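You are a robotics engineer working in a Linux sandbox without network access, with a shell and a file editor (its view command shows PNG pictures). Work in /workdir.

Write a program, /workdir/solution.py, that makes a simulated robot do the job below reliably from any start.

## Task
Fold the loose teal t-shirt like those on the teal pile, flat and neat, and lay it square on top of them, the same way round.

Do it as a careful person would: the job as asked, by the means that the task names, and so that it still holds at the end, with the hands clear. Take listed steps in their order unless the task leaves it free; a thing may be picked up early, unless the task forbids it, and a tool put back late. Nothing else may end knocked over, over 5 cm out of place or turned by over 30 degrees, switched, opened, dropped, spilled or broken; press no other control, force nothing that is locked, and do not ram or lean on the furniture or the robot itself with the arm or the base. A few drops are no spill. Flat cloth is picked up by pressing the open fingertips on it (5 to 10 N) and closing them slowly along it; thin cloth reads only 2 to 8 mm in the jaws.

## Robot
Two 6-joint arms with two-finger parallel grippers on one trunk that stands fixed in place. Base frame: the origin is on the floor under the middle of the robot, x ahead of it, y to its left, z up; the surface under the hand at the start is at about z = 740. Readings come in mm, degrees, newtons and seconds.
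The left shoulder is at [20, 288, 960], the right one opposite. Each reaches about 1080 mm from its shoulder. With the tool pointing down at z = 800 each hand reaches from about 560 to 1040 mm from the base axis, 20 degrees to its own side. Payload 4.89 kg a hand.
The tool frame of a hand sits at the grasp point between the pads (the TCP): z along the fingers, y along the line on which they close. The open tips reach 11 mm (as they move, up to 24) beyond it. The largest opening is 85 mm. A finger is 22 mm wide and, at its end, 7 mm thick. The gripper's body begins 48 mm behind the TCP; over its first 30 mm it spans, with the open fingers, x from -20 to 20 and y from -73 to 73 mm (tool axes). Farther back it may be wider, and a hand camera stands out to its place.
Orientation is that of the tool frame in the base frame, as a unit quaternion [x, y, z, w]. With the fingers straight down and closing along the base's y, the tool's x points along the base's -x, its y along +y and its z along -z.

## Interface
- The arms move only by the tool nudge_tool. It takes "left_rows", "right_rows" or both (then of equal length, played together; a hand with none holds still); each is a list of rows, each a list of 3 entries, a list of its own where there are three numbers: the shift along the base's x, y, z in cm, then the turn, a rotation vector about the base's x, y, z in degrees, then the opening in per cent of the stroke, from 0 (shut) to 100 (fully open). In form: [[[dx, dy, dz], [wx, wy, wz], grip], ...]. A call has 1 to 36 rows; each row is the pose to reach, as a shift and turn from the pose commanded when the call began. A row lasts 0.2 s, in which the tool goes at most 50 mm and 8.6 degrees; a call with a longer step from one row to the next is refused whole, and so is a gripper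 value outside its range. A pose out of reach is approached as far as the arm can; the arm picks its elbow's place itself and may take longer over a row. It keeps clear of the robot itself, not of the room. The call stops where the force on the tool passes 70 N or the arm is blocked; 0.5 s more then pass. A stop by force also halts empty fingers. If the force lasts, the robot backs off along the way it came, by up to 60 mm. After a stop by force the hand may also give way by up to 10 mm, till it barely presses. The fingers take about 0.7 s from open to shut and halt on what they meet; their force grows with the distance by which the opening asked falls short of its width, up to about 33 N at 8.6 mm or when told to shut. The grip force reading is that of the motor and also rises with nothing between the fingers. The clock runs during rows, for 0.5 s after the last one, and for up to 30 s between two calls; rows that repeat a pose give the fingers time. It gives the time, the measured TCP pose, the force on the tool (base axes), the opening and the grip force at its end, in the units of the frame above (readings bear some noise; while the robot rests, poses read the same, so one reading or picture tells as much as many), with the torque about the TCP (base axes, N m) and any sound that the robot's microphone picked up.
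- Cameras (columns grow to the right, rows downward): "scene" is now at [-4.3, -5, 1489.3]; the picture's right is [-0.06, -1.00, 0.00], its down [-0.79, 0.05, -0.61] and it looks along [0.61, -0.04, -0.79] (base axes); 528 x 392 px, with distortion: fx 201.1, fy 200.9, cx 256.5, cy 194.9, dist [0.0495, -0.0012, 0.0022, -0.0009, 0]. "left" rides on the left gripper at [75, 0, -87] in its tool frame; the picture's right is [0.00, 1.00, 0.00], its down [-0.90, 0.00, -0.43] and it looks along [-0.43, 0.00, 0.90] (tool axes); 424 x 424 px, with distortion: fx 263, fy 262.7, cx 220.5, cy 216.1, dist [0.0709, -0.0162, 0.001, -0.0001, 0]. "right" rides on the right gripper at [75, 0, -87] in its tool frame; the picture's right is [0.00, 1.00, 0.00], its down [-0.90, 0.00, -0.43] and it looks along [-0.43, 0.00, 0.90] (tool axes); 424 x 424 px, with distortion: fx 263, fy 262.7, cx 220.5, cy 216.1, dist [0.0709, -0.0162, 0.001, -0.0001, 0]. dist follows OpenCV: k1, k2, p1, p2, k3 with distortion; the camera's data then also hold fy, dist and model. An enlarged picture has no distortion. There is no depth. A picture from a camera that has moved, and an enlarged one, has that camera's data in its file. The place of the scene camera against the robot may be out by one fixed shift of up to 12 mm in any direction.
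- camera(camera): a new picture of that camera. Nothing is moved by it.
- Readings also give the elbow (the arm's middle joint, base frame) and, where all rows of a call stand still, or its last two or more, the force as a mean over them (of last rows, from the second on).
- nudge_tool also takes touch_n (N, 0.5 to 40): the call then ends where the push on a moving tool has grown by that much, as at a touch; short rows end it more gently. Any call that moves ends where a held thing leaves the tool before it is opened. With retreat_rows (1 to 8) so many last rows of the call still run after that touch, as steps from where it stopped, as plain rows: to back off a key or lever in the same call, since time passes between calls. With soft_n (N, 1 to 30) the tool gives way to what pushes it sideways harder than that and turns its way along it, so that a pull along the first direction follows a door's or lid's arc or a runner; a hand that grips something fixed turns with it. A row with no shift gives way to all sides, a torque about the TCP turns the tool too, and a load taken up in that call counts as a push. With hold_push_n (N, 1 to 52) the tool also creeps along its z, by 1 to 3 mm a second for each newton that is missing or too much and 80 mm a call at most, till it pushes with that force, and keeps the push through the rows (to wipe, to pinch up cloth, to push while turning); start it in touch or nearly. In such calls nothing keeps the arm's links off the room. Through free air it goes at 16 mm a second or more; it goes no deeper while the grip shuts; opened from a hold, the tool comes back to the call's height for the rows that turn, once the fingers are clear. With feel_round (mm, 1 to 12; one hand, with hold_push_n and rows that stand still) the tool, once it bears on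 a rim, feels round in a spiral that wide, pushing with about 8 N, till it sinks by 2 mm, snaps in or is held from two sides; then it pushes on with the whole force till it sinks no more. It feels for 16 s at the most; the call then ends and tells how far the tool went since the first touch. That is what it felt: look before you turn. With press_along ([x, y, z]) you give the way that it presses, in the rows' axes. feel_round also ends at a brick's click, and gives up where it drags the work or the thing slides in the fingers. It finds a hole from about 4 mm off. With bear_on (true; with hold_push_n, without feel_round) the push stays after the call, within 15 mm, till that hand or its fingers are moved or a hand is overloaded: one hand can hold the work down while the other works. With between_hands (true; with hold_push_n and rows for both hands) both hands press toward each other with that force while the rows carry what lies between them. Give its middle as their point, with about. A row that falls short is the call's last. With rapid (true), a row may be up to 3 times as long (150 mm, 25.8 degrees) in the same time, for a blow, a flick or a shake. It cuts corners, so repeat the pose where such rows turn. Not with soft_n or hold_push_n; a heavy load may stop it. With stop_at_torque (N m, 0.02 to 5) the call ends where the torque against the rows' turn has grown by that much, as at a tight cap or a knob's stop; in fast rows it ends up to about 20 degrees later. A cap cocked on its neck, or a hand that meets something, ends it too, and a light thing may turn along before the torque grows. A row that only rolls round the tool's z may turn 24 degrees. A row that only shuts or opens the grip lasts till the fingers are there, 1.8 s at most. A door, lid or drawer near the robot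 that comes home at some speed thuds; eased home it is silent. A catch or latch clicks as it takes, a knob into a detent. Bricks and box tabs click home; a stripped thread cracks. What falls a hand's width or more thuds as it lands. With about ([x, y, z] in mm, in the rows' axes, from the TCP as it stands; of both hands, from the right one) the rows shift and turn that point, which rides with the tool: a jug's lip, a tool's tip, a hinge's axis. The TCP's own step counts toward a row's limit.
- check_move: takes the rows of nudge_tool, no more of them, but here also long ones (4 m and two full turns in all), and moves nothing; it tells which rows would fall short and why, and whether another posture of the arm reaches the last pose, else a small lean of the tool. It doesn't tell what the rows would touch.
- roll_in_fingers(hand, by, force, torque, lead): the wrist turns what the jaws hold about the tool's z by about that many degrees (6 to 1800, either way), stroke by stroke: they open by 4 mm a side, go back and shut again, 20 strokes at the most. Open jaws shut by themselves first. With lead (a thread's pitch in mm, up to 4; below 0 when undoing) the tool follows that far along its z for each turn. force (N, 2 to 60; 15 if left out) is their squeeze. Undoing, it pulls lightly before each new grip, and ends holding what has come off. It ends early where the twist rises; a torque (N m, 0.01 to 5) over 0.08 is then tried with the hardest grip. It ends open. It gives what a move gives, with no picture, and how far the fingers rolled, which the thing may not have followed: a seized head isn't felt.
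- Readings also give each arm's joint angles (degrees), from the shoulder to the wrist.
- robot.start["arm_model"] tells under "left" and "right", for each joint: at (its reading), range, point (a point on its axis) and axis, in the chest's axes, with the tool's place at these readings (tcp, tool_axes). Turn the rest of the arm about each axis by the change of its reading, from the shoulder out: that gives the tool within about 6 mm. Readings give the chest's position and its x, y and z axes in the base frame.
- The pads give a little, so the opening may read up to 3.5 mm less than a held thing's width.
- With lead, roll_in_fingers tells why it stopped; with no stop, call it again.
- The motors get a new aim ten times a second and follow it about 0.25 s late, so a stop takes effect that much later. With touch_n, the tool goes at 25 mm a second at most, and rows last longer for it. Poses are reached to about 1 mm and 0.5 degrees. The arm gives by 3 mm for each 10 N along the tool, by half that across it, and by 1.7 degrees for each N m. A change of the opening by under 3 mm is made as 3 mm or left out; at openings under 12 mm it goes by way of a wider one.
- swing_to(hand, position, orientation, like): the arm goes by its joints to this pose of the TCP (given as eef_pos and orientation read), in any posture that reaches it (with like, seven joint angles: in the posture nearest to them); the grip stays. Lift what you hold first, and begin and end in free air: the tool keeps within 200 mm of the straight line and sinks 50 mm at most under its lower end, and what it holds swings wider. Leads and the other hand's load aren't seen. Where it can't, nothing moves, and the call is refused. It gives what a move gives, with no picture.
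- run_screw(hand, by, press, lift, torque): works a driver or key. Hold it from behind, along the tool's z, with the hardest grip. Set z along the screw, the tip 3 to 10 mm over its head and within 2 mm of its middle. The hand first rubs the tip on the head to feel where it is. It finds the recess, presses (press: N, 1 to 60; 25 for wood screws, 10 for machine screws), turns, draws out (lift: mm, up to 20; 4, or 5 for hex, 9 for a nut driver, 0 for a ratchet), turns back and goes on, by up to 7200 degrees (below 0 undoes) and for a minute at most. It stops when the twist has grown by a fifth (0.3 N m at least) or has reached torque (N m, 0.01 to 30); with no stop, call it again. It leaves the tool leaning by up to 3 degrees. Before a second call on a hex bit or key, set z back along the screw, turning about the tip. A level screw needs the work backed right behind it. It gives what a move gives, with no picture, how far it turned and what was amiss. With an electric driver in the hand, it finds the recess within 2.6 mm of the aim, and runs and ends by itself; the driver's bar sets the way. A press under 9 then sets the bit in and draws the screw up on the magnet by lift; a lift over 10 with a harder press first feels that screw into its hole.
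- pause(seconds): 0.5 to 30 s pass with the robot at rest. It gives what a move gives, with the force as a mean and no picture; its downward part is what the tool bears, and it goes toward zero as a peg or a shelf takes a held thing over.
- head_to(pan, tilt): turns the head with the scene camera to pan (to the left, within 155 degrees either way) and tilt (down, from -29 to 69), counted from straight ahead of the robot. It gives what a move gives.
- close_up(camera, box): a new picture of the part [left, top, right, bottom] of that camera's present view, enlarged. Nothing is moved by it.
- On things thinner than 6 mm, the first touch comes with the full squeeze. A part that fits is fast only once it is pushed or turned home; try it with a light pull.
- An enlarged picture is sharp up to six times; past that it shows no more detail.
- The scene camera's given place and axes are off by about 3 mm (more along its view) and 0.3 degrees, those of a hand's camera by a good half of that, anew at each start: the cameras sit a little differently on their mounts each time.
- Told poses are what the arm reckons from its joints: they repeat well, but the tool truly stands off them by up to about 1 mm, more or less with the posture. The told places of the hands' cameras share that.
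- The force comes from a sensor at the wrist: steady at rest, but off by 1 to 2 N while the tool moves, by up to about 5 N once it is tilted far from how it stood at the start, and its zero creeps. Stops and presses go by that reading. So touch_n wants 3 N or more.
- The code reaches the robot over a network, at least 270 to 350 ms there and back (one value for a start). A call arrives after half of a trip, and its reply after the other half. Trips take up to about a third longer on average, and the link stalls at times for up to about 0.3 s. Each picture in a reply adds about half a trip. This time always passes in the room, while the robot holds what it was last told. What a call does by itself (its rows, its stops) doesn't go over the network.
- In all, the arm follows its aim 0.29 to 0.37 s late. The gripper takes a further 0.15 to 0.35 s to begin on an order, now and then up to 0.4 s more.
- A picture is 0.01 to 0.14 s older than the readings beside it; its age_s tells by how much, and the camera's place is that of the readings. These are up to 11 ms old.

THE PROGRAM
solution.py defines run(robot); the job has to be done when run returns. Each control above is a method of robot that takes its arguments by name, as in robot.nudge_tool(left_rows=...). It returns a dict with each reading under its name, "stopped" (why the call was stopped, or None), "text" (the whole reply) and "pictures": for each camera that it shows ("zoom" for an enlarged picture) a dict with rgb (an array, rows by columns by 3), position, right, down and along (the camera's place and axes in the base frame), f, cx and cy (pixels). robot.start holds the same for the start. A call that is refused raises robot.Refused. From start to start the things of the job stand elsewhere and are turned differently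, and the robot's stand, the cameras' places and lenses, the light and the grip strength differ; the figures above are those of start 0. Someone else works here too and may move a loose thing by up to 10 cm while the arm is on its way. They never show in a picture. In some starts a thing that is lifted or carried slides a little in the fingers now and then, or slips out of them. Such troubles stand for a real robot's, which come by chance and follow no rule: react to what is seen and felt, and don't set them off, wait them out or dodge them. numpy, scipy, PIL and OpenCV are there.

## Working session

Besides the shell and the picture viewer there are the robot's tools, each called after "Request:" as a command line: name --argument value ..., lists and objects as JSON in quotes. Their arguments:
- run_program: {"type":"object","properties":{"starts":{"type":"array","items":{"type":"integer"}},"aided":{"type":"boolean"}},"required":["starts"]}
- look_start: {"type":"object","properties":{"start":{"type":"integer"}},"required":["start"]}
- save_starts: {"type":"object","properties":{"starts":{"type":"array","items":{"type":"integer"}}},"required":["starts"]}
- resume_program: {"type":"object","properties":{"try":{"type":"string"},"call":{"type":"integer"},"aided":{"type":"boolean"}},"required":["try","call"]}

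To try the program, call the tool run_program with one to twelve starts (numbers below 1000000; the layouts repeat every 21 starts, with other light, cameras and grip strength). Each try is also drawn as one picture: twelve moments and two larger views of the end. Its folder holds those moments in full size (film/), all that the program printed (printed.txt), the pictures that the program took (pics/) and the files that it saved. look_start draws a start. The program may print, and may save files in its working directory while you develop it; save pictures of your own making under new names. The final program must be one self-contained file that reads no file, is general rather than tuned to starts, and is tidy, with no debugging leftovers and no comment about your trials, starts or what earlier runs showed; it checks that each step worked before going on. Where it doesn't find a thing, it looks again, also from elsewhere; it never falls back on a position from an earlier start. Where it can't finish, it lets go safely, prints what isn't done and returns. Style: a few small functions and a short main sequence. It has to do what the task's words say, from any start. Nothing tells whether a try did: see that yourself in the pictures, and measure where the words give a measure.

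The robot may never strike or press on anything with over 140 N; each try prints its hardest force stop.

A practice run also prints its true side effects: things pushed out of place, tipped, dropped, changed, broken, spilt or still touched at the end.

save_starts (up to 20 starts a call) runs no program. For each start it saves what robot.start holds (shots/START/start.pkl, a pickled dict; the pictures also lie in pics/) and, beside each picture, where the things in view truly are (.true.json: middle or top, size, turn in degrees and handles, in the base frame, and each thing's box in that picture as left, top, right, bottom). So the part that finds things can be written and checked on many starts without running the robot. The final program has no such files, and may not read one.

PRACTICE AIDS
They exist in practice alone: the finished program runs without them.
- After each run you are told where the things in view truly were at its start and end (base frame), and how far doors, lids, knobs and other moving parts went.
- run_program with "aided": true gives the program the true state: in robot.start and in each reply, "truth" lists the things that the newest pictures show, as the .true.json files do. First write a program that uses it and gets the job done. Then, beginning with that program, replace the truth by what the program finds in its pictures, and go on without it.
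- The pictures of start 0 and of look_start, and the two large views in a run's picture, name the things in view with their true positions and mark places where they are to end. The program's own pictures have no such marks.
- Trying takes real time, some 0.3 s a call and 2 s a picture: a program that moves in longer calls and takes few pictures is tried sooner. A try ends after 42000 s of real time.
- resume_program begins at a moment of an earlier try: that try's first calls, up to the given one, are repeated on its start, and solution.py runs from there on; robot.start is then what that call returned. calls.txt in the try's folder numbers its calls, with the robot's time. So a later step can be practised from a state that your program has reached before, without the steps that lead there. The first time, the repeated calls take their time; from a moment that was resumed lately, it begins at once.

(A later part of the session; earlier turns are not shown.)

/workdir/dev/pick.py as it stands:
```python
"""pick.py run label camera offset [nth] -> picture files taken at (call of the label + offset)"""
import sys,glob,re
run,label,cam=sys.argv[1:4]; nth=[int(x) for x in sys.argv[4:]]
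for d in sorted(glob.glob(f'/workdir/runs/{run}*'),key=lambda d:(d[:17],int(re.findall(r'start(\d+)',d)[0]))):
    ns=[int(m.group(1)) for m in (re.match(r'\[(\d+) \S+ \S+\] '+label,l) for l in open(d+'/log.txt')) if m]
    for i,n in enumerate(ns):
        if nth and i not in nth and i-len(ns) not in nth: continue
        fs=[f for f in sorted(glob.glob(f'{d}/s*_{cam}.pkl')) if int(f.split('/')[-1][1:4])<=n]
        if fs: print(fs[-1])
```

Request:
run_program --starts '[210,216,228,211,212,217,222,214,224,227,219,218]' --aided true

```text
start 210: the program ran to its end; ended at 281 s after 108 calls; force stops 0; side effects: gig tee is still touched; picture: runs/011_start210/film.png
truly, at the start (base frame, mm): loose teal t-shirt middle [519.0, -47.0, 781.0], its own corners (two of the hem, then the upper outer ends) [[406.0, 40.0, 742.0], [526.0, -30.0, 741.0], [412.0, -90.0, 743.0], [481.0, 51.0, 741.0]], the middle of its top edge [648.0, -103.0, 749.0], 13% lying open; folded teal t-shirt middle [542.0, -496.0, 769.0], turned -72.0 degrees; folded teal t-shirt middle [553.0, -488.0, 749.0], turned -75.0 degrees
truly, at the end (base frame, mm): loose teal t-shirt middle [641.0, -13.0, 1387.0], its own corners (two of the hem, then the upper outer ends) [[604.0, 55.0, 1342.0], [637.0, -16.0, 1725.0], [577.0, 44.0, 1290.0], [667.0, -17.0, 1070.0]], the middle of its top edge [630.0, -78.0, 1156.0], 9% lying open
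Trouble: drill
Trouble: the hanging shirt is not in sight
Trouble: the hanging shirt is not in sight
FAILED SystemError('time cap')

start 216: the program ran to its end; ended at 285 s after 107 calls; force stops 0; side effects: gig tee is still touched; picture: runs/011_start216/film.png
truly, at the start (base frame, mm): loose teal t-shirt middle [507.0, 25.0, 781.0], its own corners (two of the hem, then the upper outer ends) [[367.0, 51.0, 742.0], [505.0, 43.0, 741.0], [431.0, -62.0, 743.0], [428.0, 95.0, 741.0]], the middle of its top edge [647.0, 34.0, 749.0], 13% lying open; folded teal t-shirt middle [424.0, -448.0, 769.0], turned -83.0 degrees; folded teal t-shirt middle [438.0, -435.0, 749.0], turned -86.0 degrees
truly, at the end (base frame, mm): loose teal t-shirt middle [652.0, -6.0, 1382.0], its own corners (two of the hem, then the upper outer ends) [[582.0, -65.0, 1279.0], [688.0, 61.0, 1056.0], [715.0, 65.0, 1087.0], [629.0, -15.0, 1732.0]], the middle of its top edge [571.0, -41.0, 1389.0], 7% lying open
Trouble: drill
Trouble: the hanging shirt is not in sight
Trouble: the hanging shirt is not in sight
FAILED SystemError('time cap')

start 228: the program ran to its end; ended at 282 s after 114 calls; force stops 0; side effects: gig tee is still touched; picture: runs/011_start228/film.png
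truly, at the start (base frame, mm): loose teal t-shirt middle [557.0, 32.0, 781.0], its own corners (two of the hem, then the upper outer ends) [[424.0, 82.0, 742.0], [558.0, 51.0, 741.0], [468.0, -41.0, 743.0], [492.0, 114.0, 741.0]], the middle of its top edge [697.0, 17.0, 749.0], 13% lying open; folded teal t-shirt middle [489.0, -365.0, 769.0], turned -84.0 degrees
truly, at the end (base frame, mm): loose teal t-shirt middle [484.0, 147.0, 746.0], its own corners (two of the hem, then the upper outer ends) [[459.0, 503.0, 742.0], [597.0, 505.0, 742.0], [803.0, -3.0, 741.0], [496.0, 32.0, 746.0]], the middle of its top edge [459.0, -165.0, 742.0], 67% lying open; grey key cover middle [515.0, 750.0, 747.0], turned 0.0 degrees; folded teal t-shirt middle [489.0, -365.0, 769.0], turned -84.0 degrees; folded teal t-shirt middle [503.0, -353.0, 749.0], turned -86.0 degrees
Trouble: drill
Trouble: the shirt would not lie flat
FAILED SystemError('time cap')

start 211: the program ran to its end; ended at 283 s after 104 calls; force stops 0; side effects: gig tee is still touched; picture: runs/011_start211/film.png
truly, at the start (base frame, mm): loose teal t-shirt middle [648.0, -296.0, 781.0], its own corners (two of the hem, then the upper outer ends) [[511.0, -254.0, 742.0], [648.0, -277.0, 741.0], [563.0, -374.0, 743.0], [577.0, -218.0, 741.0]], the middle of its top edge [788.0, -303.0, 749.0], 13% lying open; folded teal t-shirt middle [649.0, -605.0, 769.0], turned -99.0 degrees; folded teal t-shirt middle [665.0, -604.0, 749.0], turned -101.0 degrees
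truly, at the end (base frame, mm): loose teal t-shirt middle [521.0, -91.0, 747.0], its own corners (two of the hem, then the upper outer ends) [[397.0, 317.0, 840.0], [665.0, -19.0, 742.0], [374.0, -434.0, 674.0], [819.0, 31.0, 746.0]], the middle of its top edge [660.0, -309.0, 742.0], 58% lying open; white piano key middle [512.0, 450.0, 746.0], turned -89.0 degrees; grey key cover middle [665.0, 400.0, 747.0], turned 0.0 degrees; white piano key middle [512.0, 600.0, 746.0], turned -91.0 degrees; white piano key middle [512.0, 650.0, 746.0], turned -91.0 degrees; white piano key middle [512.0, 700.0, 746.0], turned -91.0 degrees; red piano case middle [681.0, 632.0, 766.0], turned -90.0 degrees
Trouble: drill
FAILED SystemError('time cap')

start 212: the program ran to its end; ended at 279 s after 127 calls; force stops 0; side effects: none; picture: runs/011_start212/film.png
truly, at the start (base frame, mm): loose teal t-shirt middle [586.0, 104.0, 781.0], its own corners (two of the hem, then the upper outer ends) [[445.0, 125.0, 742.0], [583.0, 122.0, 741.0], [514.0, 14.0, 743.0], [505.0, 171.0, 741.0]], the middle of its top edge [726.0, 118.0, 749.0], 13% lying open; folded teal t-shirt middle [541.0, -251.0, 769.0], turned -94.0 degrees; folded teal t-shirt middle [558.0, -254.0, 749.0], turned -97.0 degrees
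truly, at the end (base frame, mm): loose teal t-shirt middle [467.0, 311.0, 751.0], its own corners (two of the hem, then the upper outer ends) [[403.0, 367.0, 760.0], [429.0, -75.0, 747.0], [512.0, 392.0, 745.0], [791.0, 433.0, 747.0]], the middle of its top edge [453.0, 581.0, 742.0], 44% lying open; folded teal t-shirt middle [542.0, -252.0, 769.0], turned -93.0 degrees; folded teal t-shirt middle [558.0, -254.0, 749.0], turned -96.0 degrees
Trouble: drill
Trouble: the shirt would not lie flat
Trouble: the loose shirt could not be picked up
Trouble: the loose shirt could not be picked up
Trouble: the loose shirt could not be picked up
Not done: the shirt does not lie neatly folded on the pile.

start 217: the program ran to its end; ended at 287 s after 108 calls; force stops 0; side effects: gig tee is still touched; picture: runs/011_start217/film.png
truly, at the start (base frame, mm): loose teal t-shirt middle [477.0, -75.0, 781.0], its own corners (two of the hem, then the upper outer ends) [[343.0, -26.0, 742.0], [478.0, -56.0, 741.0], [389.0, -149.0, 743.0], [411.0, 6.0, 741.0]], the middle of its top edge [617.0, -89.0, 749.0], 13% lying open; folded teal t-shirt middle [520.0, -423.0, 769.0], turned -100.0 degrees; folded teal t-shirt middle [535.0, -421.0, 749.0], turned -103.0 degrees
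truly, at the end (base frame, mm): loose teal t-shirt middle [707.0, -462.0, 1004.0], its own corners (two of the hem, then the upper outer ends) [[723.0, -452.0, 852.0], [686.0, -495.0, 848.0], [678.0, -554.0, 1006.0], [704.0, -472.0, 918.0]], the middle of its top edge [763.0, -465.0, 839.0], 7% lying open; folded teal t-shirt middle [520.0, -423.0, 769.0], turned -100.0 degrees; folded teal t-shirt middle [535.0, -421.0, 749.0], turned -103.0 degrees
Trouble: drill
Trouble: the hanging shirt is not in sight
FAILED SystemError('time cap')

start 222: the program ran to its end; ended at 199 s after 101 calls; force stops 0; side effects: none; picture: runs/011_start222/film.png
truly, at the start (base frame, mm): loose teal t-shirt middle [567.0, -162.0, 781.0], its own corners (two of the hem, then the upper outer ends) [[446.0, -86.0, 742.0], [571.0, -145.0, 741.0], [464.0, -216.0, 743.0], [519.0, -69.0, 741.0]], the middle of its top edge [700.0, -206.0, 749.0], 13% lying open; folded teal t-shirt middle [535.0, -456.0, 769.0], turned -88.0 degrees; folded teal t-shirt middle [552.0, -450.0, 749.0], turned -91.0 degrees
truly, at the end (base frame, mm): loose teal t-shirt middle [509.0, 22.0, 745.0], its own corners (two of the hem, then the upper outer ends) [[426.0, 397.0, 748.0], [701.0, 358.0, 742.0], [793.0, -166.0, 741.0], [530.0, -109.0, 746.0]], the middle of its top edge [443.0, -284.0, 742.0], 74% lying open; folded teal t-shirt middle [535.0, -456.0, 769.0], turned -88.0 degrees; folded teal t-shirt middle [552.0, -450.0, 749.0], turned -91.0 degrees; grey key cover middle [515.0, 550.0, 747.0], turned 0.0 degrees
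Trouble: drill
Trouble: the loose shirt could not be picked up
Trouble: the loose shirt could not be picked up
Trouble: the loose shirt could not be picked up
Trouble: the loose shirt could not be picked up
Not done: the shirt does not lie neatly folded on the pile.

start 214: the program ran to its end; ended at 279 s after 98 calls; force stops 0; side effects: none; picture: runs/011_start214/film.png
truly, at the start (base frame, mm): loose teal t-shirt middle [583.0, -109.0, 781.0], its own corners (two of the hem, then the upper outer ends) [[452.0, -52.0, 742.0], [585.0, -91.0, 741.0], [490.0, -177.0, 743.0], [522.0, -24.0, 741.0]], the middle of its top edge [722.0, -131.0, 749.0], 13% lying open; folded teal t-shirt middle [515.0, -434.0, 769.0], turned -68.0 degrees; folded teal t-shirt middle [525.0, -431.0, 749.0], turned -70.0 degrees
truly, at the end (base frame, mm): loose teal t-shirt middle [498.0, -438.0, 792.0], its own corners (two of the hem, then the upper outer ends) [[620.0, -360.0, 786.0], [653.0, -436.0, 798.0], [568.0, -491.0, 788.0], [593.0, -459.0, 796.0]], the middle of its top edge [655.0, -363.0, 781.0], 27% lying open; folded teal t-shirt middle [515.0, -434.0, 769.0], turned -68.0 degrees

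start 224: the program ran to its end; ended at 228 s after 80 calls; force stops 0; side effects: none; picture: runs/011_start224/film.png
truly, at the start (base frame, mm): loose teal t-shirt middle [716.0, -364.0, 781.0], its own corners (two of the hem, then the upper outer ends) [[588.0, -303.0, 742.0], [719.0, -346.0, 741.0], [621.0, -429.0, 743.0], [658.0, -277.0, 741.0]], the middle of its top edge [854.0, -392.0, 749.0], 13% lying open; folded teal t-shirt middle [787.0, -702.0, 769.0], turned -103.0 degrees; folded teal t-shirt middle [803.0, -697.0, 749.0], turned -106.0 degrees
truly, at the end (base frame, mm): loose teal t-shirt middle [767.0, -706.0, 791.0], its own corners (two of the hem, then the upper outer ends) [[958.0, -675.0, 788.0], [874.0, -778.0, 799.0], [847.0, -779.0, 788.0], [801.0, -713.0, 786.0]], the middle of its top edge [936.0, -736.0, 782.0], 29% lying open; white piano key middle [562.0, 400.0, 746.0], turned -89.0 degrees; white piano key middle [562.0, 450.0, 746.0], turned -89.0 degrees; white piano key middle [562.0, 500.0, 746.0], turned -88.0 degrees; folded teal t-shirt middle [781.0, -697.0, 769.0], turned -103.0 degrees; white piano key middle [562.0, 550.0, 746.0], turned -91.0 degrees

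start 227: the program ran to its end; ended at 284 s after 118 calls; force stops 0; side effects: gig tee is still touched; picture: runs/011_start227/film.png
truly, at the start (base frame, mm): loose teal t-shirt middle [602.0, -390.0, 781.0], its own corners (two of the hem, then the upper outer ends) [[476.0, -324.0, 742.0], [605.0, -372.0, 741.0], [504.0, -451.0, 743.0], [547.0, -301.0, 741.0]], the middle of its top edge [739.0, -424.0, 749.0], 13% lying open; folded teal t-shirt middle [532.0, -759.0, 769.0], turned -78.0 degrees; folded teal t-shirt middle [544.0, -746.0, 749.0], turned -80.0 degrees; grey key cover middle [565.0, 300.0, 747.0], turned 0.0 degrees
truly, at the end (base frame, mm): loose teal t-shirt middle [567.0, -103.0, 1211.0], its own corners (two of the hem, then the upper outer ends) [[540.0, -80.0, 931.0], [564.0, -37.0, 839.0], [530.0, -183.0, 1054.0], [547.0, -82.0, 1375.0]], the middle of its top edge [534.0, -176.0, 1434.0], 9% lying open
Trouble: the shirt would not lie flat
Trouble: the shirt would not lie flat
FAILED SystemError('time cap')

start 219: the program ran to its end; ended at 220 s after 79 calls; force stops 0; side effects: none; picture: runs/011_start219/film.png
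truly, at the start (base frame, mm): loose teal t-shirt middle [703.0, -138.0, 781.0], its own corners (two of the hem, then the upper outer ends) [[596.0, -44.0, 742.0], [711.0, -122.0, 741.0], [593.0, -174.0, 743.0], [671.0, -38.0, 741.0]], the middle of its top edge [828.0, -203.0, 749.0], 13% lying open; folded teal t-shirt middle [811.0, -473.0, 769.0], turned -95.0 degrees; folded teal t-shirt middle [827.0, -475.0, 749.0], turned -97.0 degrees
truly, at the end (base frame, mm): loose teal t-shirt middle [792.0, -459.0, 792.0], its own corners (two of the hem, then the upper outer ends) [[973.0, -421.0, 784.0], [914.0, -498.0, 787.0], [845.0, -569.0, 789.0], [837.0, -474.0, 795.0]], the middle of its top edge [965.0, -469.0, 781.0], 28% lying open; folded teal t-shirt middle [807.0, -471.0, 769.0], turned -95.0 degrees

start 218: the program ran to its end; ended at 202 s after 69 calls; force stops 0; side effects: none; picture: runs/011_start218/film.png
truly, at the start (base frame, mm): loose teal t-shirt middle [776.0, -107.0, 781.0], its own corners (two of the hem, then the upper outer ends) [[669.0, -13.0, 742.0], [784.0, -91.0, 741.0], [667.0, -144.0, 743.0], [744.0, -7.0, 741.0]], the middle of its top edge [901.0, -171.0, 749.0], 13% lying open; folded teal t-shirt middle [749.0, -503.0, 769.0], turned -75.0 degrees; folded teal t-shirt middle [761.0, -492.0, 749.0], turned -77.0 degrees
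truly, at the end (base frame, mm): loose teal t-shirt middle [724.0, -510.0, 791.0], its own corners (two of the hem, then the upper outer ends) [[857.0, -433.0, 800.0], [863.0, -534.0, 785.0], [819.0, -510.0, 800.0], [793.0, -514.0, 804.0]], the middle of its top edge [893.0, -453.0, 781.0], 28% lying open; folded teal t-shirt middle [739.0, -500.0, 769.0], turned -75.0 degrees
```

```bash
cd /workdir/dev; python meas.py 011 2>&1; for d in ../runs/011_*; do echo == $d; grep -E "\] (print|extent|stacked|CHECK|over|packet)" $d/log.txt | cut -c1-200; done
```

```text
start210 along -185.0 168.0 across -142.0 154.0 size [353. 296.] [(-135, 144), (-140, 150), (-136, 149), (-134, 150)] [([-10.0, -5.0], 4.9)]
    corners [[-156, 134, 819], [-184, -127, 784], [151, -123, 794], [153, 118, 790]] own [[155, 52, 793], [106, -28, 794], [46, -50, 788], [31, 52, 796], [147, 2, 781]] top 828.0
start211 along -179.0 167.0 across -137.0 169.0 size [346. 307.] [(-132, 151), (-133, 158), (-135, 168), (-137, 169)] [([-6.0, -8.0], 4.4)]
    corners [[-176, -126, 790], [157, -119, 793], [123, 169, 785], [-166, 145, 799]] own [[110, 63, 794], [108, -28, 798], [38, -70, 790], [58, 26, 796], [154, 10, 781]] top 823.0
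start214 along -178.0 173.0 across -135.0 152.0 size [350. 287.] [(-134, 139), (-132, 141), (-135, 149), (-135, 148)] [([-1.0, 24.0], -0.4)]
    corners [[-170, 138, 794], [-169, -117, 796], [134, -123, 793], [143, 141, 799]] own [[125, 29, 786], [127, -54, 798], [28, -73, 788], [63, -52, 796], [156, 13, 781]] top 821.0
start216 along -181.0 182.0 across -143.0 157.0 size [363. 300.] [(-138, 142), (-142, 148), (-141, 156), (-140, 144)] [([-17.0, -4.0], 8.0)]
    corners [[-155, 136, 792], [-158, -132, 794], [157, -136, 793], [170, 133, 779]] own [[182, 75, 800], [158, -36, 788], [51, -86, 796], [42, 23, 787], [147, 19, 786]] top 821.0
start218 along -180.0 181.0 across -155.0 149.0 size [362. 304.] [(-141, 130), (-150, 131), (-153, 145), (-151, 148)] [([5.0, -9.0], 7.1)]
    corners [[-164, 123, 803], [-170, -137, 787], [162, -133, 787], [124, 150, 773]] own [[131, 34, 800], [111, -64, 785], [74, -30, 800], [48, -27, 804], [161, 5, 781]] top 819.0
start219 along -178.0 174.0 across -137.0 155.0 size [352. 292.] [(-131, 148), (-134, 152), (-135, 152), (-135, 145)] [([0.0, 4.0], 5.5)]
    corners [[-173, -115, 805], [163, -96, 811], [125, 151, 761], [-156, 142, 803]] own [[161, 61, 784], [109, -18, 787], [46, -94, 789], [29, -1, 795], [156, 14, 781]] top 832.0
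start224 along -181.0 183.0 across -163.0 149.0 size [364. 312.] [(-145, 131), (-150, 137), (-157, 145), (-163, 145)] [([1.0, -11.0], 9.4)]
    corners [[-170, -143, 791], [147, -144, 796], [167, 111, 795], [-159, 130, 805]] own [[168, 61, 788], [108, -57, 799], [83, -64, 788], [23, -10, 786], [160, -3, 782]] top 820.0
start228 along -189.0 171.0 across -141.0 160.0 size [360. 300.] [(-138, 136), (-140, 144), (-139, 156), (-137, 155)] [([-1.0, -3.0], 8.7)]
    corners [[-173, 133, 810], [-179, -132, 789], [160, -117, 791], [116, 157, 776]] own [[137, 90, 781], [96, -33, 797], [76, -40, 788], [52, 8, 792], [157, 5, 781]] top 818.0
== ../runs/011_start210
[49 127s 7822] packet Frame([468.  63.],445.7) 0.00
[49 127s 7822] extent [[-0.0, -3.0, -1.0], [331.0, 318.0, 338.0]] [[-141.0, -133.0, -128.0], [136.0, 136.0, 131.0]]
[51 138s 8097] print (array([-11.8,  -8.5]), 4.553192873307353)
[54 146s 8602] over (array([ 2.5, -2.8]), 0.4228560642940522)
[60 163s 9119] stacked [(array([-6.5, -7.7]), 5.4318630675228405)] [-182.  -140.9] [163.8 152.5]
== ../runs/011_start211
[54 145s 7772] packet Frame([524. -43.],444.2) 0.00
[54 145s 7772] extent [[-1.0, -3.0, -0.0], [340.0, 330.0, 352.0]] [[-149.0, -139.0, -129.0], [136.0, 135.0, 134.0]]
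[56 157s 8083] print (array([ -2.5, -10.2]), 3.4547026351470436)
[59 164s 8541] over None
[64 178s 9043] stacked [(array([-3.5, -6.9]), 5.158123086807791)] [-179.3 -135.6] [165.2 168. ]
[64 178s 9043] CHECK the shirt sticks out over the pile
== ../runs/011_start212
== ../runs/011_start214
[87 238s 11344] packet Frame([462. 151.],447.5) 0.00
[87 238s 11344] extent [[-0.0, -1.0, 1.0], [337.0, 330.0, 346.0]] [[-137.0, -135.0, -131.0], [136.0, 133.0, 138.0]]
[89 251s 11604] print (array([-4.1, 24.2]), -4.692638087591206)
[92 260s 11981] over (array([-0.5, -0.3]), 0.6581970097295198)
[98 278s 12349] stacked [(array([-1.7, 22.6]), -0.36263842728340023)] [-179.3 -134.6] [167.  149.5]
== ../runs/011_start216
[49 131s 8269] packet Frame([455.  81.],443.6) 0.00
[49 131s 8269] extent [[-1.0, -4.0, 2.0], [309.0, 302.0, 321.0]] [[-137.0, -134.0, -128.0], [137.0, 135.0, 135.0]]
[51 142s 8652] print (array([-23.3,  -6.4]), 3.1403583481401256)
[54 150s 9188] over (array([ 2.8, -3.1]), 0.141001258099692)
[60 167s 9747] stacked [(array([-16. ,  -3.6]), 8.61077267140385)] [-179.2 -140.9] [177.  156.1]
== ../runs/011_start217
[105 266s 11926] packet Frame([467. 111.],449.8) 0.00
[105 266s 11926] extent [[-1.0, -1.0, 1.0], [324.0, 324.0, 346.0]] [[-136.0, -133.0, -130.0], [132.0, 132.0, 135.0]]
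[107 278s 12125] print (array([-8.9, 26.9]), -9.560424866526319)
== ../runs/011_start218
[54 151s 8106] packet Frame([617.  74.],442.8) 0.00
[54 151s 8106] extent [[-3.0, -4.0, 1.0], [328.0, 300.0, 313.0]] [[-134.0, -133.0, -128.0], [133.0, 135.0, 135.0]]
[56 163s 8463] print (array([-6.6, -3.3]), 5.597058983208569)
[59 170s 9033] over None
[64 186s 9544] stacked [(array([ 7.9, -4.9]), 6.656697010712776)] [-179.3 -148.6] [177.5 152.1]
== ../runs/011_start219
[59 159s 7738] packet Frame([618.  45.],446.5) 0.00
[59 159s 7738] extent [[-1.0, -5.0, 0.0], [333.0, 298.0, 314.0]] [[-135.0, -132.0, -123.0], [133.0, 134.0, 130.0]]
[61 170s 8049] print (array([-7.2,  3. ]), 1.8356061706036826)
[64 178s 8474] over (array([ 4.3, -2.4]), 0.8677024920099257)
[69 192s 8977] stacked [(array([2.8, 2.3]), 7.348663197712085)] [-178.1 -136.2] [172.  150.8]
== ../runs/011_start222
== ../runs/011_start224
[59 164s 7967] packet Frame([552. -87.],440.6) 0.00
[59 164s 7967] extent [[-3.0, -3.0, 1.0], [322.0, 295.0, 305.0]] [[-151.0, -137.0, -128.0], [135.0, 137.0, 132.0]]
[61 174s 8223] print None
[64 182s 8677] over (array([2.3, 3.3]), -1.0719934021260826)
[69 196s 9138] stacked [(array([ 3.4, -5.8]), 9.222547958702933)] [-180.7 -156.7] [178. 151.]
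== ../runs/011_start227
== ../runs/011_start228
[49 121s 7820] packet Frame([446. 185.],441.2) 0.00
[49 121s 7820] extent [[-3.0, -5.0, 1.0], [348.0, 333.0, 336.0]] [[-146.0, -136.0, -126.0], [137.0, 136.0, 129.0]]
[51 134s 8254] print (array([ 4.1, -2.8]), 1.5557538672642295)
[54 142s 8740] over (array([ 6. , -1.7]), -0.03806398085868068)
[59 157s 9232] stacked [(array([ 5.5, -2.6]), 8.910046545655035)] [-184.1 -137.7] [173.5 158.9]
```

View /tmp/a.png

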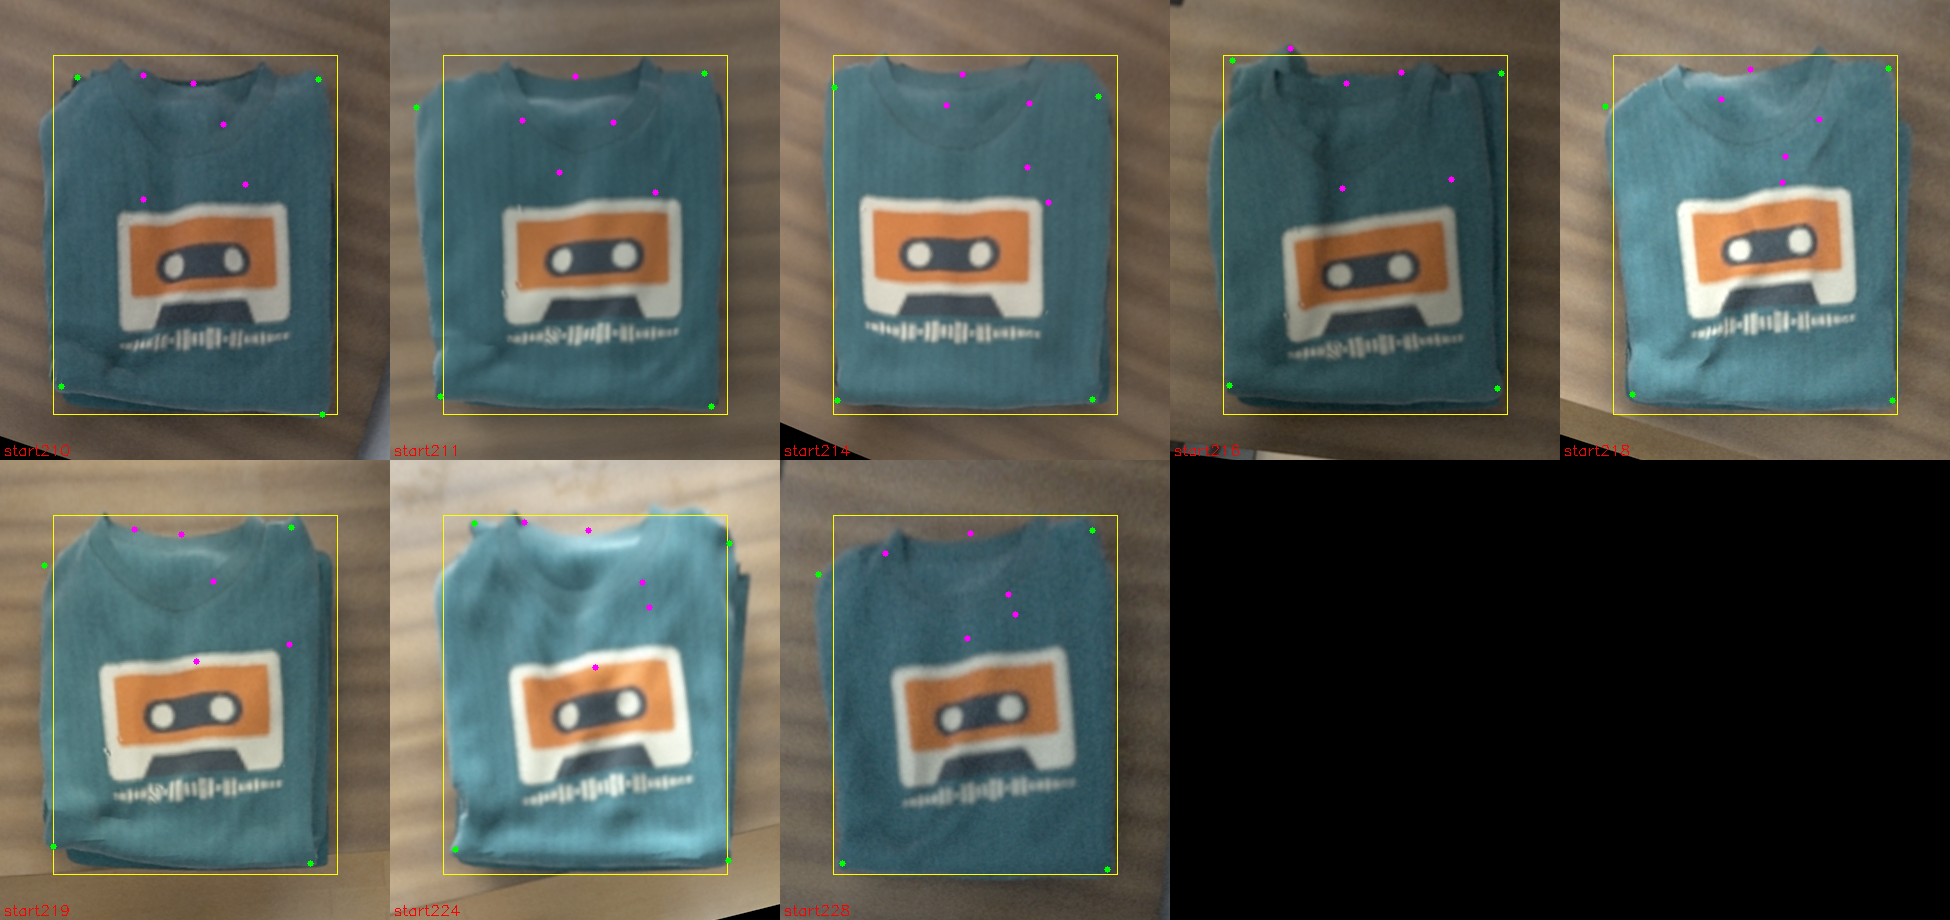

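```bash
cd /workdir/runs; for n in 227 210 216; do echo == $n; grep -v '  \. \|   T \|^ \|\] pile' 011_start$n/log.txt | cut -c1-210 | awk -v n=$n '{t=$2+0; if (n==227 || t>160) print}'; done
```

```text
== 227
[0 0s 0] table (9.949966, Table(near=300, far=1020, right=-1025, left=165))
[3 2s 14] survey 356.62
[6 8s 31] tip [ 475.1 -329.9] [ 511.1 -454.3]
[8 10s 41] tip [ 511.1 -454.3] [ 475.7 -333.5]
[10 12s 50] tip [ 475.7 -333.5] [ 513.1 -455.2]
[12 15s 60] tip [ 513.1 -455.2] [ 476.2 -336.8]
[14 17s 70] tip [ 476.2 -336.8] [ 476. -337.]
[21 36s 2367] lowest [ 640.    57.4 1101.1] [ 640.1   57.1 1100.8]
[24 42s 2931] took
[24 42s 2931] span 622.90
[31 59s 4582] lowest [ 646.1   17.4 1050.5] [ 647.1   21.7 1050. ]
[34 65s 5005] took
[34 65s 5005] span 675.82
[37 73s 5588] diagonal [  0   0  25  60  90 280 345 345 335 330 325 315 300 285 260 225 205 145  55   0] 1583.75 48.75 176.56
[41 84s 6401] cuff [-155.4 -212.3] Frame([ 559. -398.],135.9)
[45 101s 7509] hanging 647.91
[46 107s 7850] laid Frame([ 465. -535.],90.0)
[50 113s 8007] both sides Frame([ 436. -506.],82.1) 829.38
[50 113s 8007] one side Frame([ 385. -489.],77.1) 980.00
[50 113s 8007] TROUBLE the shirt would not lie flat
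[56 125s 8029] survey 1074.56
[59 131s 8040] tip [414.6 105.8] [413.2 186.7]
[66 149s 8395] lowest [ 639.4  -24.1 1011.4] [ 639.7  -22.6 1011.1]
[74 165s 8821] lowest [ 639.4   40.3 1001.4] [ 639.2   39.6 1001.5]
[77 174s 9085] took
[77 174s 9085] span 725.76
[80 181s 9398] diagonal [  0   0  15  45  75 110 145 180 215 250 225 190 165 130 140 150 165 170 130  25] 1051.75 36.88 159.38
[87 196s 9918] lowest [ 597.8   78.7 1060.8] [ 572.8   75.3 1035.9]
[90 201s 10109] took
[90 201s 10109] span 692.07
[93 208s 10434] diagonal [  0   0  40  75 120 295 360 360 355 345 335 330 315 305 260 225 175 125  60   0] 1644.25 64.69 161.88
[97 220s 10804] cuff [ -74.8 -218.2] Frame([ 639. -412.],136.5)
[101 236s 11354] hanging 647.94
[102 242s 11529] laid Frame([ 465. -535.],90.0)
[106 249s 11638] both sides Frame([ 463. -545.],88.1) 557.56
[106 249s 11638] one side Frame([ 451. -549.],90.8) 103.12
[106 249s 11638] TROUBLE the shirt would not lie flat
[112 260s 11667] survey 1922.69
[115 266s 11680] tip [ 382.5 -454.2] [ 324.6 -418.4]
[118 283s 12037] END Traceback (most recent call last):
SystemError: time cap

== 210
[60 163s 9119] stacked [(array([-6.5, -7.7]), 5.4318630675228405)] [-182.  -140.9] [163.8 152.5]
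[60 163s 9119] TROUBLE drill
[66 172s 9135] survey 0.50
[74 197s 9978] TROUBLE the hanging shirt is not in sight
[81 214s 10517] survey 393.12
[84 218s 10528] tip [439.   49.8] [440.   67.6]
[89 235s 11190] TROUBLE the hanging shirt is not in sight
[96 252s 11658] survey 410.56
[99 257s 11668] tip [490.6  13.1] [490.6   9.3]
[106 274s 12102] lowest [ 691.1  -31.4 1095.7] [ 668.3  -21.6 1106.1]
[108 281s 12268] END Traceback (most recent call last):
== 216
[60 167s 9747] stacked [(array([-16. ,  -3.6]), 8.61077267140385)] [-179.2 -140.9] [177.  156.1]
[60 167s 9747] TROUBLE drill
[66 176s 9768] survey 3.81
[73 196s 10445] TROUBLE the hanging shirt is not in sight
[80 215s 10957] survey 350.44
[83 219s 10972] tip [453.6  16.4] [461.8   7.7]
[88 234s 11493] TROUBLE the hanging shirt is not in sight
[95 251s 11880] survey 258.19
[98 256s 11891] tip [519.5 106.2] [519.8 103.8]
[105 276s 12394] lowest [ 698.6   13.4 1096.2] [ 694.7   16.4 1096.4]
[107 284s 12577] END Traceback (most recent call last):
```

```bash
cd /workdir/runs; for n in 228 211 212 217 222 214; do echo == $n; grep -v '  \. \|   T \|^ \|\] pile\|\] took\|both sides' 011_start$n/log.txt | cut -c1-190 | awk -v n=$n '{t=$2+0; if ((n!=228 && n!=211 && t>25) || t>157) print}'; done; cat ../dev/mont.py
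```

```text
== 228
[65 165s 9247] survey 0.56
[74 187s 9833] lowest [ 642.9   37.8 1040.6] [ 642.6   31.9 1040.3]
[84 210s 10734] lowest [ 606.9  -87.5 1076.1] [ 577.4  -74.9 1091.5]
[87 215s 10878] span 636.09
[90 223s 11167] diagonal [  0   0  35  80 125 255 365 365 355 355 340 325 310 290 260 220 200 115  45] 1623.00 65.00 211.88
[94 234s 11543] cuff [ -91.  -224.2] Frame([ 604. -166.],133.2)
[98 247s 11929] hanging 649.10
[99 253s 12082] laid Frame([ 465. -194.],90.0)
[103 259s 12163] one side Frame([ 461. -203.],96.2) 118.31
[103 259s 12163] TROUBLE the shirt would not lie flat
[109 268s 12184] survey 2174.50
[112 273s 12195] tip [347.9 470.8] [334.9 463. ]
[114 282s 12354] END Traceback (most recent call last):
== 211
[59 164s 8541] over None
[60 170s 8845] down
[64 178s 9043] stacked [(array([-3.5, -6.9]), 5.158123086807791)] [-179.3 -135.6] [165.2 168. ]
[64 178s 9043] CHECK the shirt sticks out over the pile
[64 178s 9043] TROUBLE drill
[67 185s 9056] push 1 -358.33
[75 207s 9464] survey 0.00
[85 232s 10173] lowest [ 623.    48.6 1020.5] [ 623.6   57.  1016.2]
[95 253s 10873] lowest [ 671.8 -106.1 1040.5] [ 580.8  -35.8 1055.6]
[98 263s 11174] span 668.58
[101 271s 11416] diagonal [  0  30  65 100 145 180 365 360 350 340 335 325 320 315 290 240 210 130  50   0] 1694.00 89.38 179.06
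[104 283s 11731] END Traceback (most recent call last):
== 212
[16 32s 2525] span 684.16
[19 40s 3205] diagonal [  0   0  30  65  95 135 175 330 400 380 365 355 335 320 300 280 240 210 100   0] 1670.00 53.12 216.88
[19 40s 3205] TROUBLE drill
[26 58s 4145] survey 521.38
[29 63s 4160] tip [555.9  82.2] [552.3  80.7]
[36 80s 5050] lowest [ 690.8   12.9 1066.5] [ 692.6   12.2 1066.4]
[39 85s 5329] span 660.97
[42 93s 5760] diagonal [  0  40 235 280 275 260 220 245 255 265 295 325 350 370 350 265 190 110  35] 1785.50 265.62 182.19
[46 104s 6462] cuff [-103.   190.3] Frame([531. 297.],-124.3)
[54 130s 7950] lowest [ 653.7  119.8 1030.8] [ 655.8  129.5 1030.6]
[57 139s 8201] span 706.23
[60 146s 8437] diagonal [  0  30 145 235 250 285 315 325 345 355 355 365 375 385 265 125  85  40  25  10] 1747.50 201.56 49.06
[64 157s 8955] cuff [-112.8  243.5] Frame([601. 372.],-136.0)
[68 174s 9648] hanging 649.86
[69 180s 9843] laid Frame([465. 610.],-90.0)
[73 187s 10032] one side Frame([416. 594.],-80.0) 945.06
[73 187s 10032] TROUBLE the shirt would not lie flat
[79 197s 10061] survey 1075.12
[82 204s 10076] tip [409.8 -48.5] [565.6 266.1]
[84 208s 10089] tip [565.6 266.1] [433.3 151.2]
[86 211s 10096] tip [433.3 151.2] [413. -50.]
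[88 214s 10104] tip [413. -50.] [550.6 253.6]
[90 217s 10116] tip [550.6 253.6] [419.1 138.1]
[90 217s 10116] TROUBLE the loose shirt could not be picked up
[96 226s 10143] survey 1049.75
[99 233s 10160] tip [410.9 -49.1] [554.2 256.8]
[101 237s 10173] tip [554.2 256.8] [420.8 141.2]
[103 240s 10183] tip [420.8 141.2] [412.4 -50. ]
[105 244s 10193] tip [412.4 -50. ] [565.2 265.9]
[107 247s 10203] tip [565.2 265.9] [433.3 151.2]
[107 247s 10203] TROUBLE the loose shirt could not be picked up
[113 256s 10228] survey 1071.88
[116 261s 10242] tip [408.5 -48.3] [560.2 261.8]
[118 265s 10251] tip [560.2 261.8] [428.3 146.2]
[120 267s 10260] tip [428.3 146.2] [412. -50.]
[122 270s 10267] tip [412. -50.] [554.4 256.2]
[124 274s 10277] tip [554.4 256.2] [421.6 140.6]
[124 274s 10277] TROUBLE the loose shirt could not be picked up
[127 279s 10291] END ok
== 217
[18 34s 2337] TROUBLE drill
[25 50s 3286] survey 382.38
[28 55s 3299] tip [508.5  76.8] [511.2  78.7]
[33 69s 4466] TROUBLE the hanging shirt is not in sight
[40 86s 5411] survey 359.56
[43 91s 5423] tip [525.8 112.9] [529.1  67.8]
[50 110s 6850] lowest [ 705.8  -21.  1136.3] [ 705.2  -20.3 1135.9]
[53 116s 7284] span 594.89
[60 133s 8114] lowest [ 605.    97.2 1040.7] [ 559.6   21.  1025.9]
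[63 142s 8375] span 698.81
[66 150s 8691] diagonal [  0  30  50  90 135 180 405 400 395 385 380 370 360 350 315 290 280 200 135  20] 1959.00 77.50 210.31
[70 161s 9098] cuff [ -64.9 -224. ] Frame([ 664. -168.],138.8)
[74 174s 9596] hanging 650.85
[75 181s 9756] laid Frame([ 465. -240.],90.0)
[79 187s 9882] one side Frame([ 434. -264.],84.2) 0.38
[83 204s 10408] hanging 635.40
[84 210s 10617] laid Frame([ 465. -240.],90.0)
[88 216s 10720] one side Frame([ 447. -235.],89.3) 0.00
[88 216s 10720] near edge -112.16 -1.69
[92 232s 11185] flap
[96 239s 11311] strip [[-129.0, -128.0, -124.0, -125.0, -126.0, -125.0, -121.0], [129.0, 125.0, 124.0, 125.0, 124.0, 125.0, 129.0]]
[96 239s 11311] half Frame([470. 168.],270.7) 349.79 47.80
[100 255s 11764] flap
[105 266s 11926] packet Frame([467. 111.],449.8) 0.00
[105 266s 11926] extent [[-1.0, -1.0, 1.0], [324.0, 324.0, 346.0]] [[-136.0, -133.0, -130.0], [132.0, 132.0, 135.0]]
[107 278s 12125] print (array([-8.9, 26.9]), -9.560424866526319)
[108 287s 12422] END Traceback (most recent call last):
== 222
[16 34s 2491] span 660.90
[19 41s 3111] diagonal [  0  10  45  80 120 160 280 405 395 375 360 355 340 320 295 265 225 205  45] 1713.75 70.31 227.50
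[23 53s 3896] cuff [ -56.8 -299.4] Frame([ 590. -261.],126.7)
[27 68s 4980] hanging 650.86
[28 74s 5320] laid Frame([ 465. -301.],90.0)
[30 78s 5523] TROUBLE drill
[36 89s 5579] survey 2444.25
[39 96s 5595] tip [345.4 206.9] [337.9 -47.9]
[41 98s 5604] tip [337.9 -47.9] [ 330.1 -243.3]
[43 101s 5612] tip [ 330.1 -243.3] [336.4 -63.8]
[45 104s 5620] tip [336.4 -63.8] [ 330.1 -242. ]
[47 106s 5627] tip [ 330.1 -242. ] [337.  -54.8]
[47 106s 5627] TROUBLE the loose shirt could not be picked up
[53 118s 5660] survey 2441.50
[56 124s 5675] tip [345.4 206.9] [338.9 -39.5]
[58 127s 5683] tip [338.9 -39.5] [ 330.2 -241.9]
[60 130s 5692] tip [ 330.2 -241.9] [336.7 -66.7]
[62 133s 5699] tip [336.7 -66.7] [ 330.2 -240.6]
[64 135s 5707] tip [ 330.2 -240.6] [336.9 -62.4]
[64 135s 5707] TROUBLE the loose shirt could not be picked up
[70 146s 5738] survey 2439.62
[73 152s 5752] tip [345.2 207.1] [338.7 -36.3]
[75 155s 5760] tip [338.7 -36.3] [ 330.3 -179.9]
[77 158s 5767] tip [ 330.3 -179.9] [340.6  57. ]
[79 162s 5778] tip [340.6  57. ] [ 329.1 -195.1]
[81 164s 5786] tip [ 329.1 -195.1] [339.2  40.8]
[81 164s 5786] TROUBLE the loose shirt could not be picked up
[87 175s 5817] survey 2437.12
[90 180s 5831] tip [347.1 230.8] [338.7 -11.3]
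[92 183s 5840] tip [338.7 -11.3] [ 330.5 -165. ]
[94 186s 5847] tip [ 330.5 -165. ] [341.3  70.2]
[96 189s 5856] tip [341.3  70.2] [ 329.1 -185.1]
[98 192s 5865] tip [ 329.1 -185.1] [340.2  53.8]
[98 192s 5865] TROUBLE the loose shirt could not be picked up
[101 199s 5887] END ok
== 214
[16 34s 2577] span 662.84
[19 41s 3194] diagonal [  0   0  35  75 110 150 290 400 390 380 370 355 340 320 305 265 230 175  75] 1714.25 62.50 220.62
[23 52s 4045] cuff [ -47.5 -278.5] Frame([ 618. -218.],129.5)
[32 77s 5620] lowest [ 661.8   85.8 1006.8] [ 662.1   80.4 1010.7]
[35 86s 6046] span 719.58
[42 103s 6965] lowest [ 607.9  -98.9 1046.6] [ 571.9  -56.6 1046.9]
[45 109s 7297] span 679.11
[48 116s 7697] diagonal [  0   5  40  75 120 165 210 255 350 345 335 315 305 285 260 245 185 140  80   0] 1535.75 66.25 174.06
[52 127s 8110] cuff [-100.3 -307.3] Frame([ 549. -238.],126.2)
[56 144s 8717] hanging 650.18
[57 150s 8913] laid Frame([ 465. -235.],90.0)
[61 157s 9058] one side Frame([ 460. -253.],89.0) 0.00
[65 170s 9420] hanging 637.40
[66 176s 9608] laid Frame([ 465. -235.],90.0)
[70 183s 9704] one side Frame([ 455. -228.],89.9) 0.00
[70 183s 9704] near edge -122.82 -0.91
[74 200s 10276] flap
[78 207s 10414] strip [[-126.0, -126.0, -126.0, -129.0, -134.0, -137.0, -133.0], [127.0, 124.0, 126.0, 128.0, 131.0, 130.0, 133.0]]
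[78 207s 10414] half Frame([466. 178.],270.2) 352.58 15.90
[82 226s 11130] flap
[87 238s 11344] packet Frame([462. 151.],447.5) 0.00
[87 238s 11344] extent [[-0.0, -1.0, 1.0], [337.0, 330.0, 346.0]] [[-137.0, -135.0, -131.0], [136.0, 133.0, 138.0]]
[89 251s 11604] print (array([-4.1, 24.2]), -4.692638087591206)
[92 260s 11981] over (array([-0.5, -0.3]), 0.6581970097295198)
[93 266s 12180] down
[98 278s 12349] stacked [(array([-1.7, 22.6]), -0.36263842728340023)] [-179.3 -134.6] [167.  149.5]
[98 278s 12349] END ok
import sys,glob
from PIL import Image, ImageDraw
# usage: mont.py out cols width files...
out,cols,w=sys.argv[1],int(sys.argv[2]),int(sys.argv[3]); fs=sys.argv[4:]
import pickle,os,numpy as np
sys.path.insert(0,'/workdir/dev')
def load(f):
    im=Image.fromarray(pickle.load(open(f,'rb'))[0]['rgb']) if f.endswith('pkl') else Image.open(f).convert('RGB')
    im=im.point(lambda v:int(255*(v/255)**0.7))
    if os.environ.get('CROP'):
        c=[float(x) for x in os.environ['CROP'].split(',')]; im=im.crop((c[0]*im.width,c[1]*im.height,c[2]*im.width,c[3]*im.height))
    return im
ims=[load(f) for f in fs]
h=max(int(w*min(i.height/i.width,0.85)) for i in ims) if len({i.size for i in ims})>1 else int(w*ims[0].height/ims[0].width)
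W=Image.new('RGB',(cols*w,h*((len(fs)+cols-1)//cols)))
for k,(f,i) in enumerate(zip(fs,ims)):
    sc=min(w/i.width,h/i.height); i=i.resize((int(i.width*sc),int(i.height*sc)),Image.LANCZOS)
    p=f.split('/'); run=[x for x in p if '_start' in x]
    ImageDraw.Draw(i).text((3,3),(run[0]+' ' if run else '')+p[-1][:-4],fill=(255,0,0))
    W.paste(i,((k%cols)*w,(k//cols)*h))
W.save(out)
```

```bash
cd /workdir/runs
ls 011_start227/*.png 011_start227/*.pkl | tr '\n' ' '; cd 011_start227; python ../../dev/mont.py /tmp/a.png 4 480 v014_tip.png s018_scene.pkl s028_scene.pkl s037_scene.pkl v041_cuff.png s045_scene.pkl v050_one_side.png s080_scene.pkl s093_scene.pkl v097_cuff.png s101_scene.pkl v106_one_side.png
```

```text
011_start227/film.png 011_start227/s002_left.pkl 011_start227/s003_right.pkl 011_start227/s006_left.pkl 011_start227/s008_left.pkl 011_start227/s010_left.pkl 011_start227/s012_left.pkl 011_start227/s014_left.pkl 011_start227/s018_scene.pkl 011_start227/s019_right.pkl 011_start227/s021_right.pkl 011_start227/s024_right.pkl 011_start227/s028_scene.pkl 011_start227/s029_left.pkl 011_start227/s031_left.pkl 011_start227/s034_left.pkl 011_start227/s037_scene.pkl 011_start227/s041_right.pkl 011_start227/s045_scene.pkl 011_start227/s049_left.pkl 011_start227/s050_right.pkl 011_start227/s055_left.pkl 011_start227/s056_right.pkl 011_start227/s059_left.pkl 011_start227/s063_scene.pkl 011_start227/s064_right.pkl 011_start227/s066_right.pkl 011_start227/s071_scene.pkl 011_start227/s072_right.pkl 011_start227/s074_right.pkl 011_start227/s077_right.pkl 011_start227/s080_scene.pkl 011_start227/s084_scene.pkl 011_start227/s085_left.pkl 011_start227/s087_left.pkl 011_start227/s090_left.pkl 011_start227/s093_scene.pkl 011_start227/s097_right.pkl 011_start227/s101_scene.pkl 011_start227/s105_left.pkl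 011_start227/s106_right.pkl 011_start227/s111_left.pkl 011_start227/s112_right.pkl 011_start227/s115_left.pkl 011_start227/v003_survey.png 011_start227/v006_tip.png 011_start227/v008_tip.png 011_start227/v010_tip.png 011_start227/v012_tip.png 011_start227/v014_tip.png 011_start227/v041_cuff.png 011_start227/v050_both_sides.png 011_start227/v050_one_side.png 011_start227/v056_survey.png 011_start227/v059_tip.png 011_start227/v097_cuff.png 011_start227/v106_both_sides.png 011_start227/v106_one_side.png 011_start227/v112_survey.png 011_start227/v115_tip.png 
```

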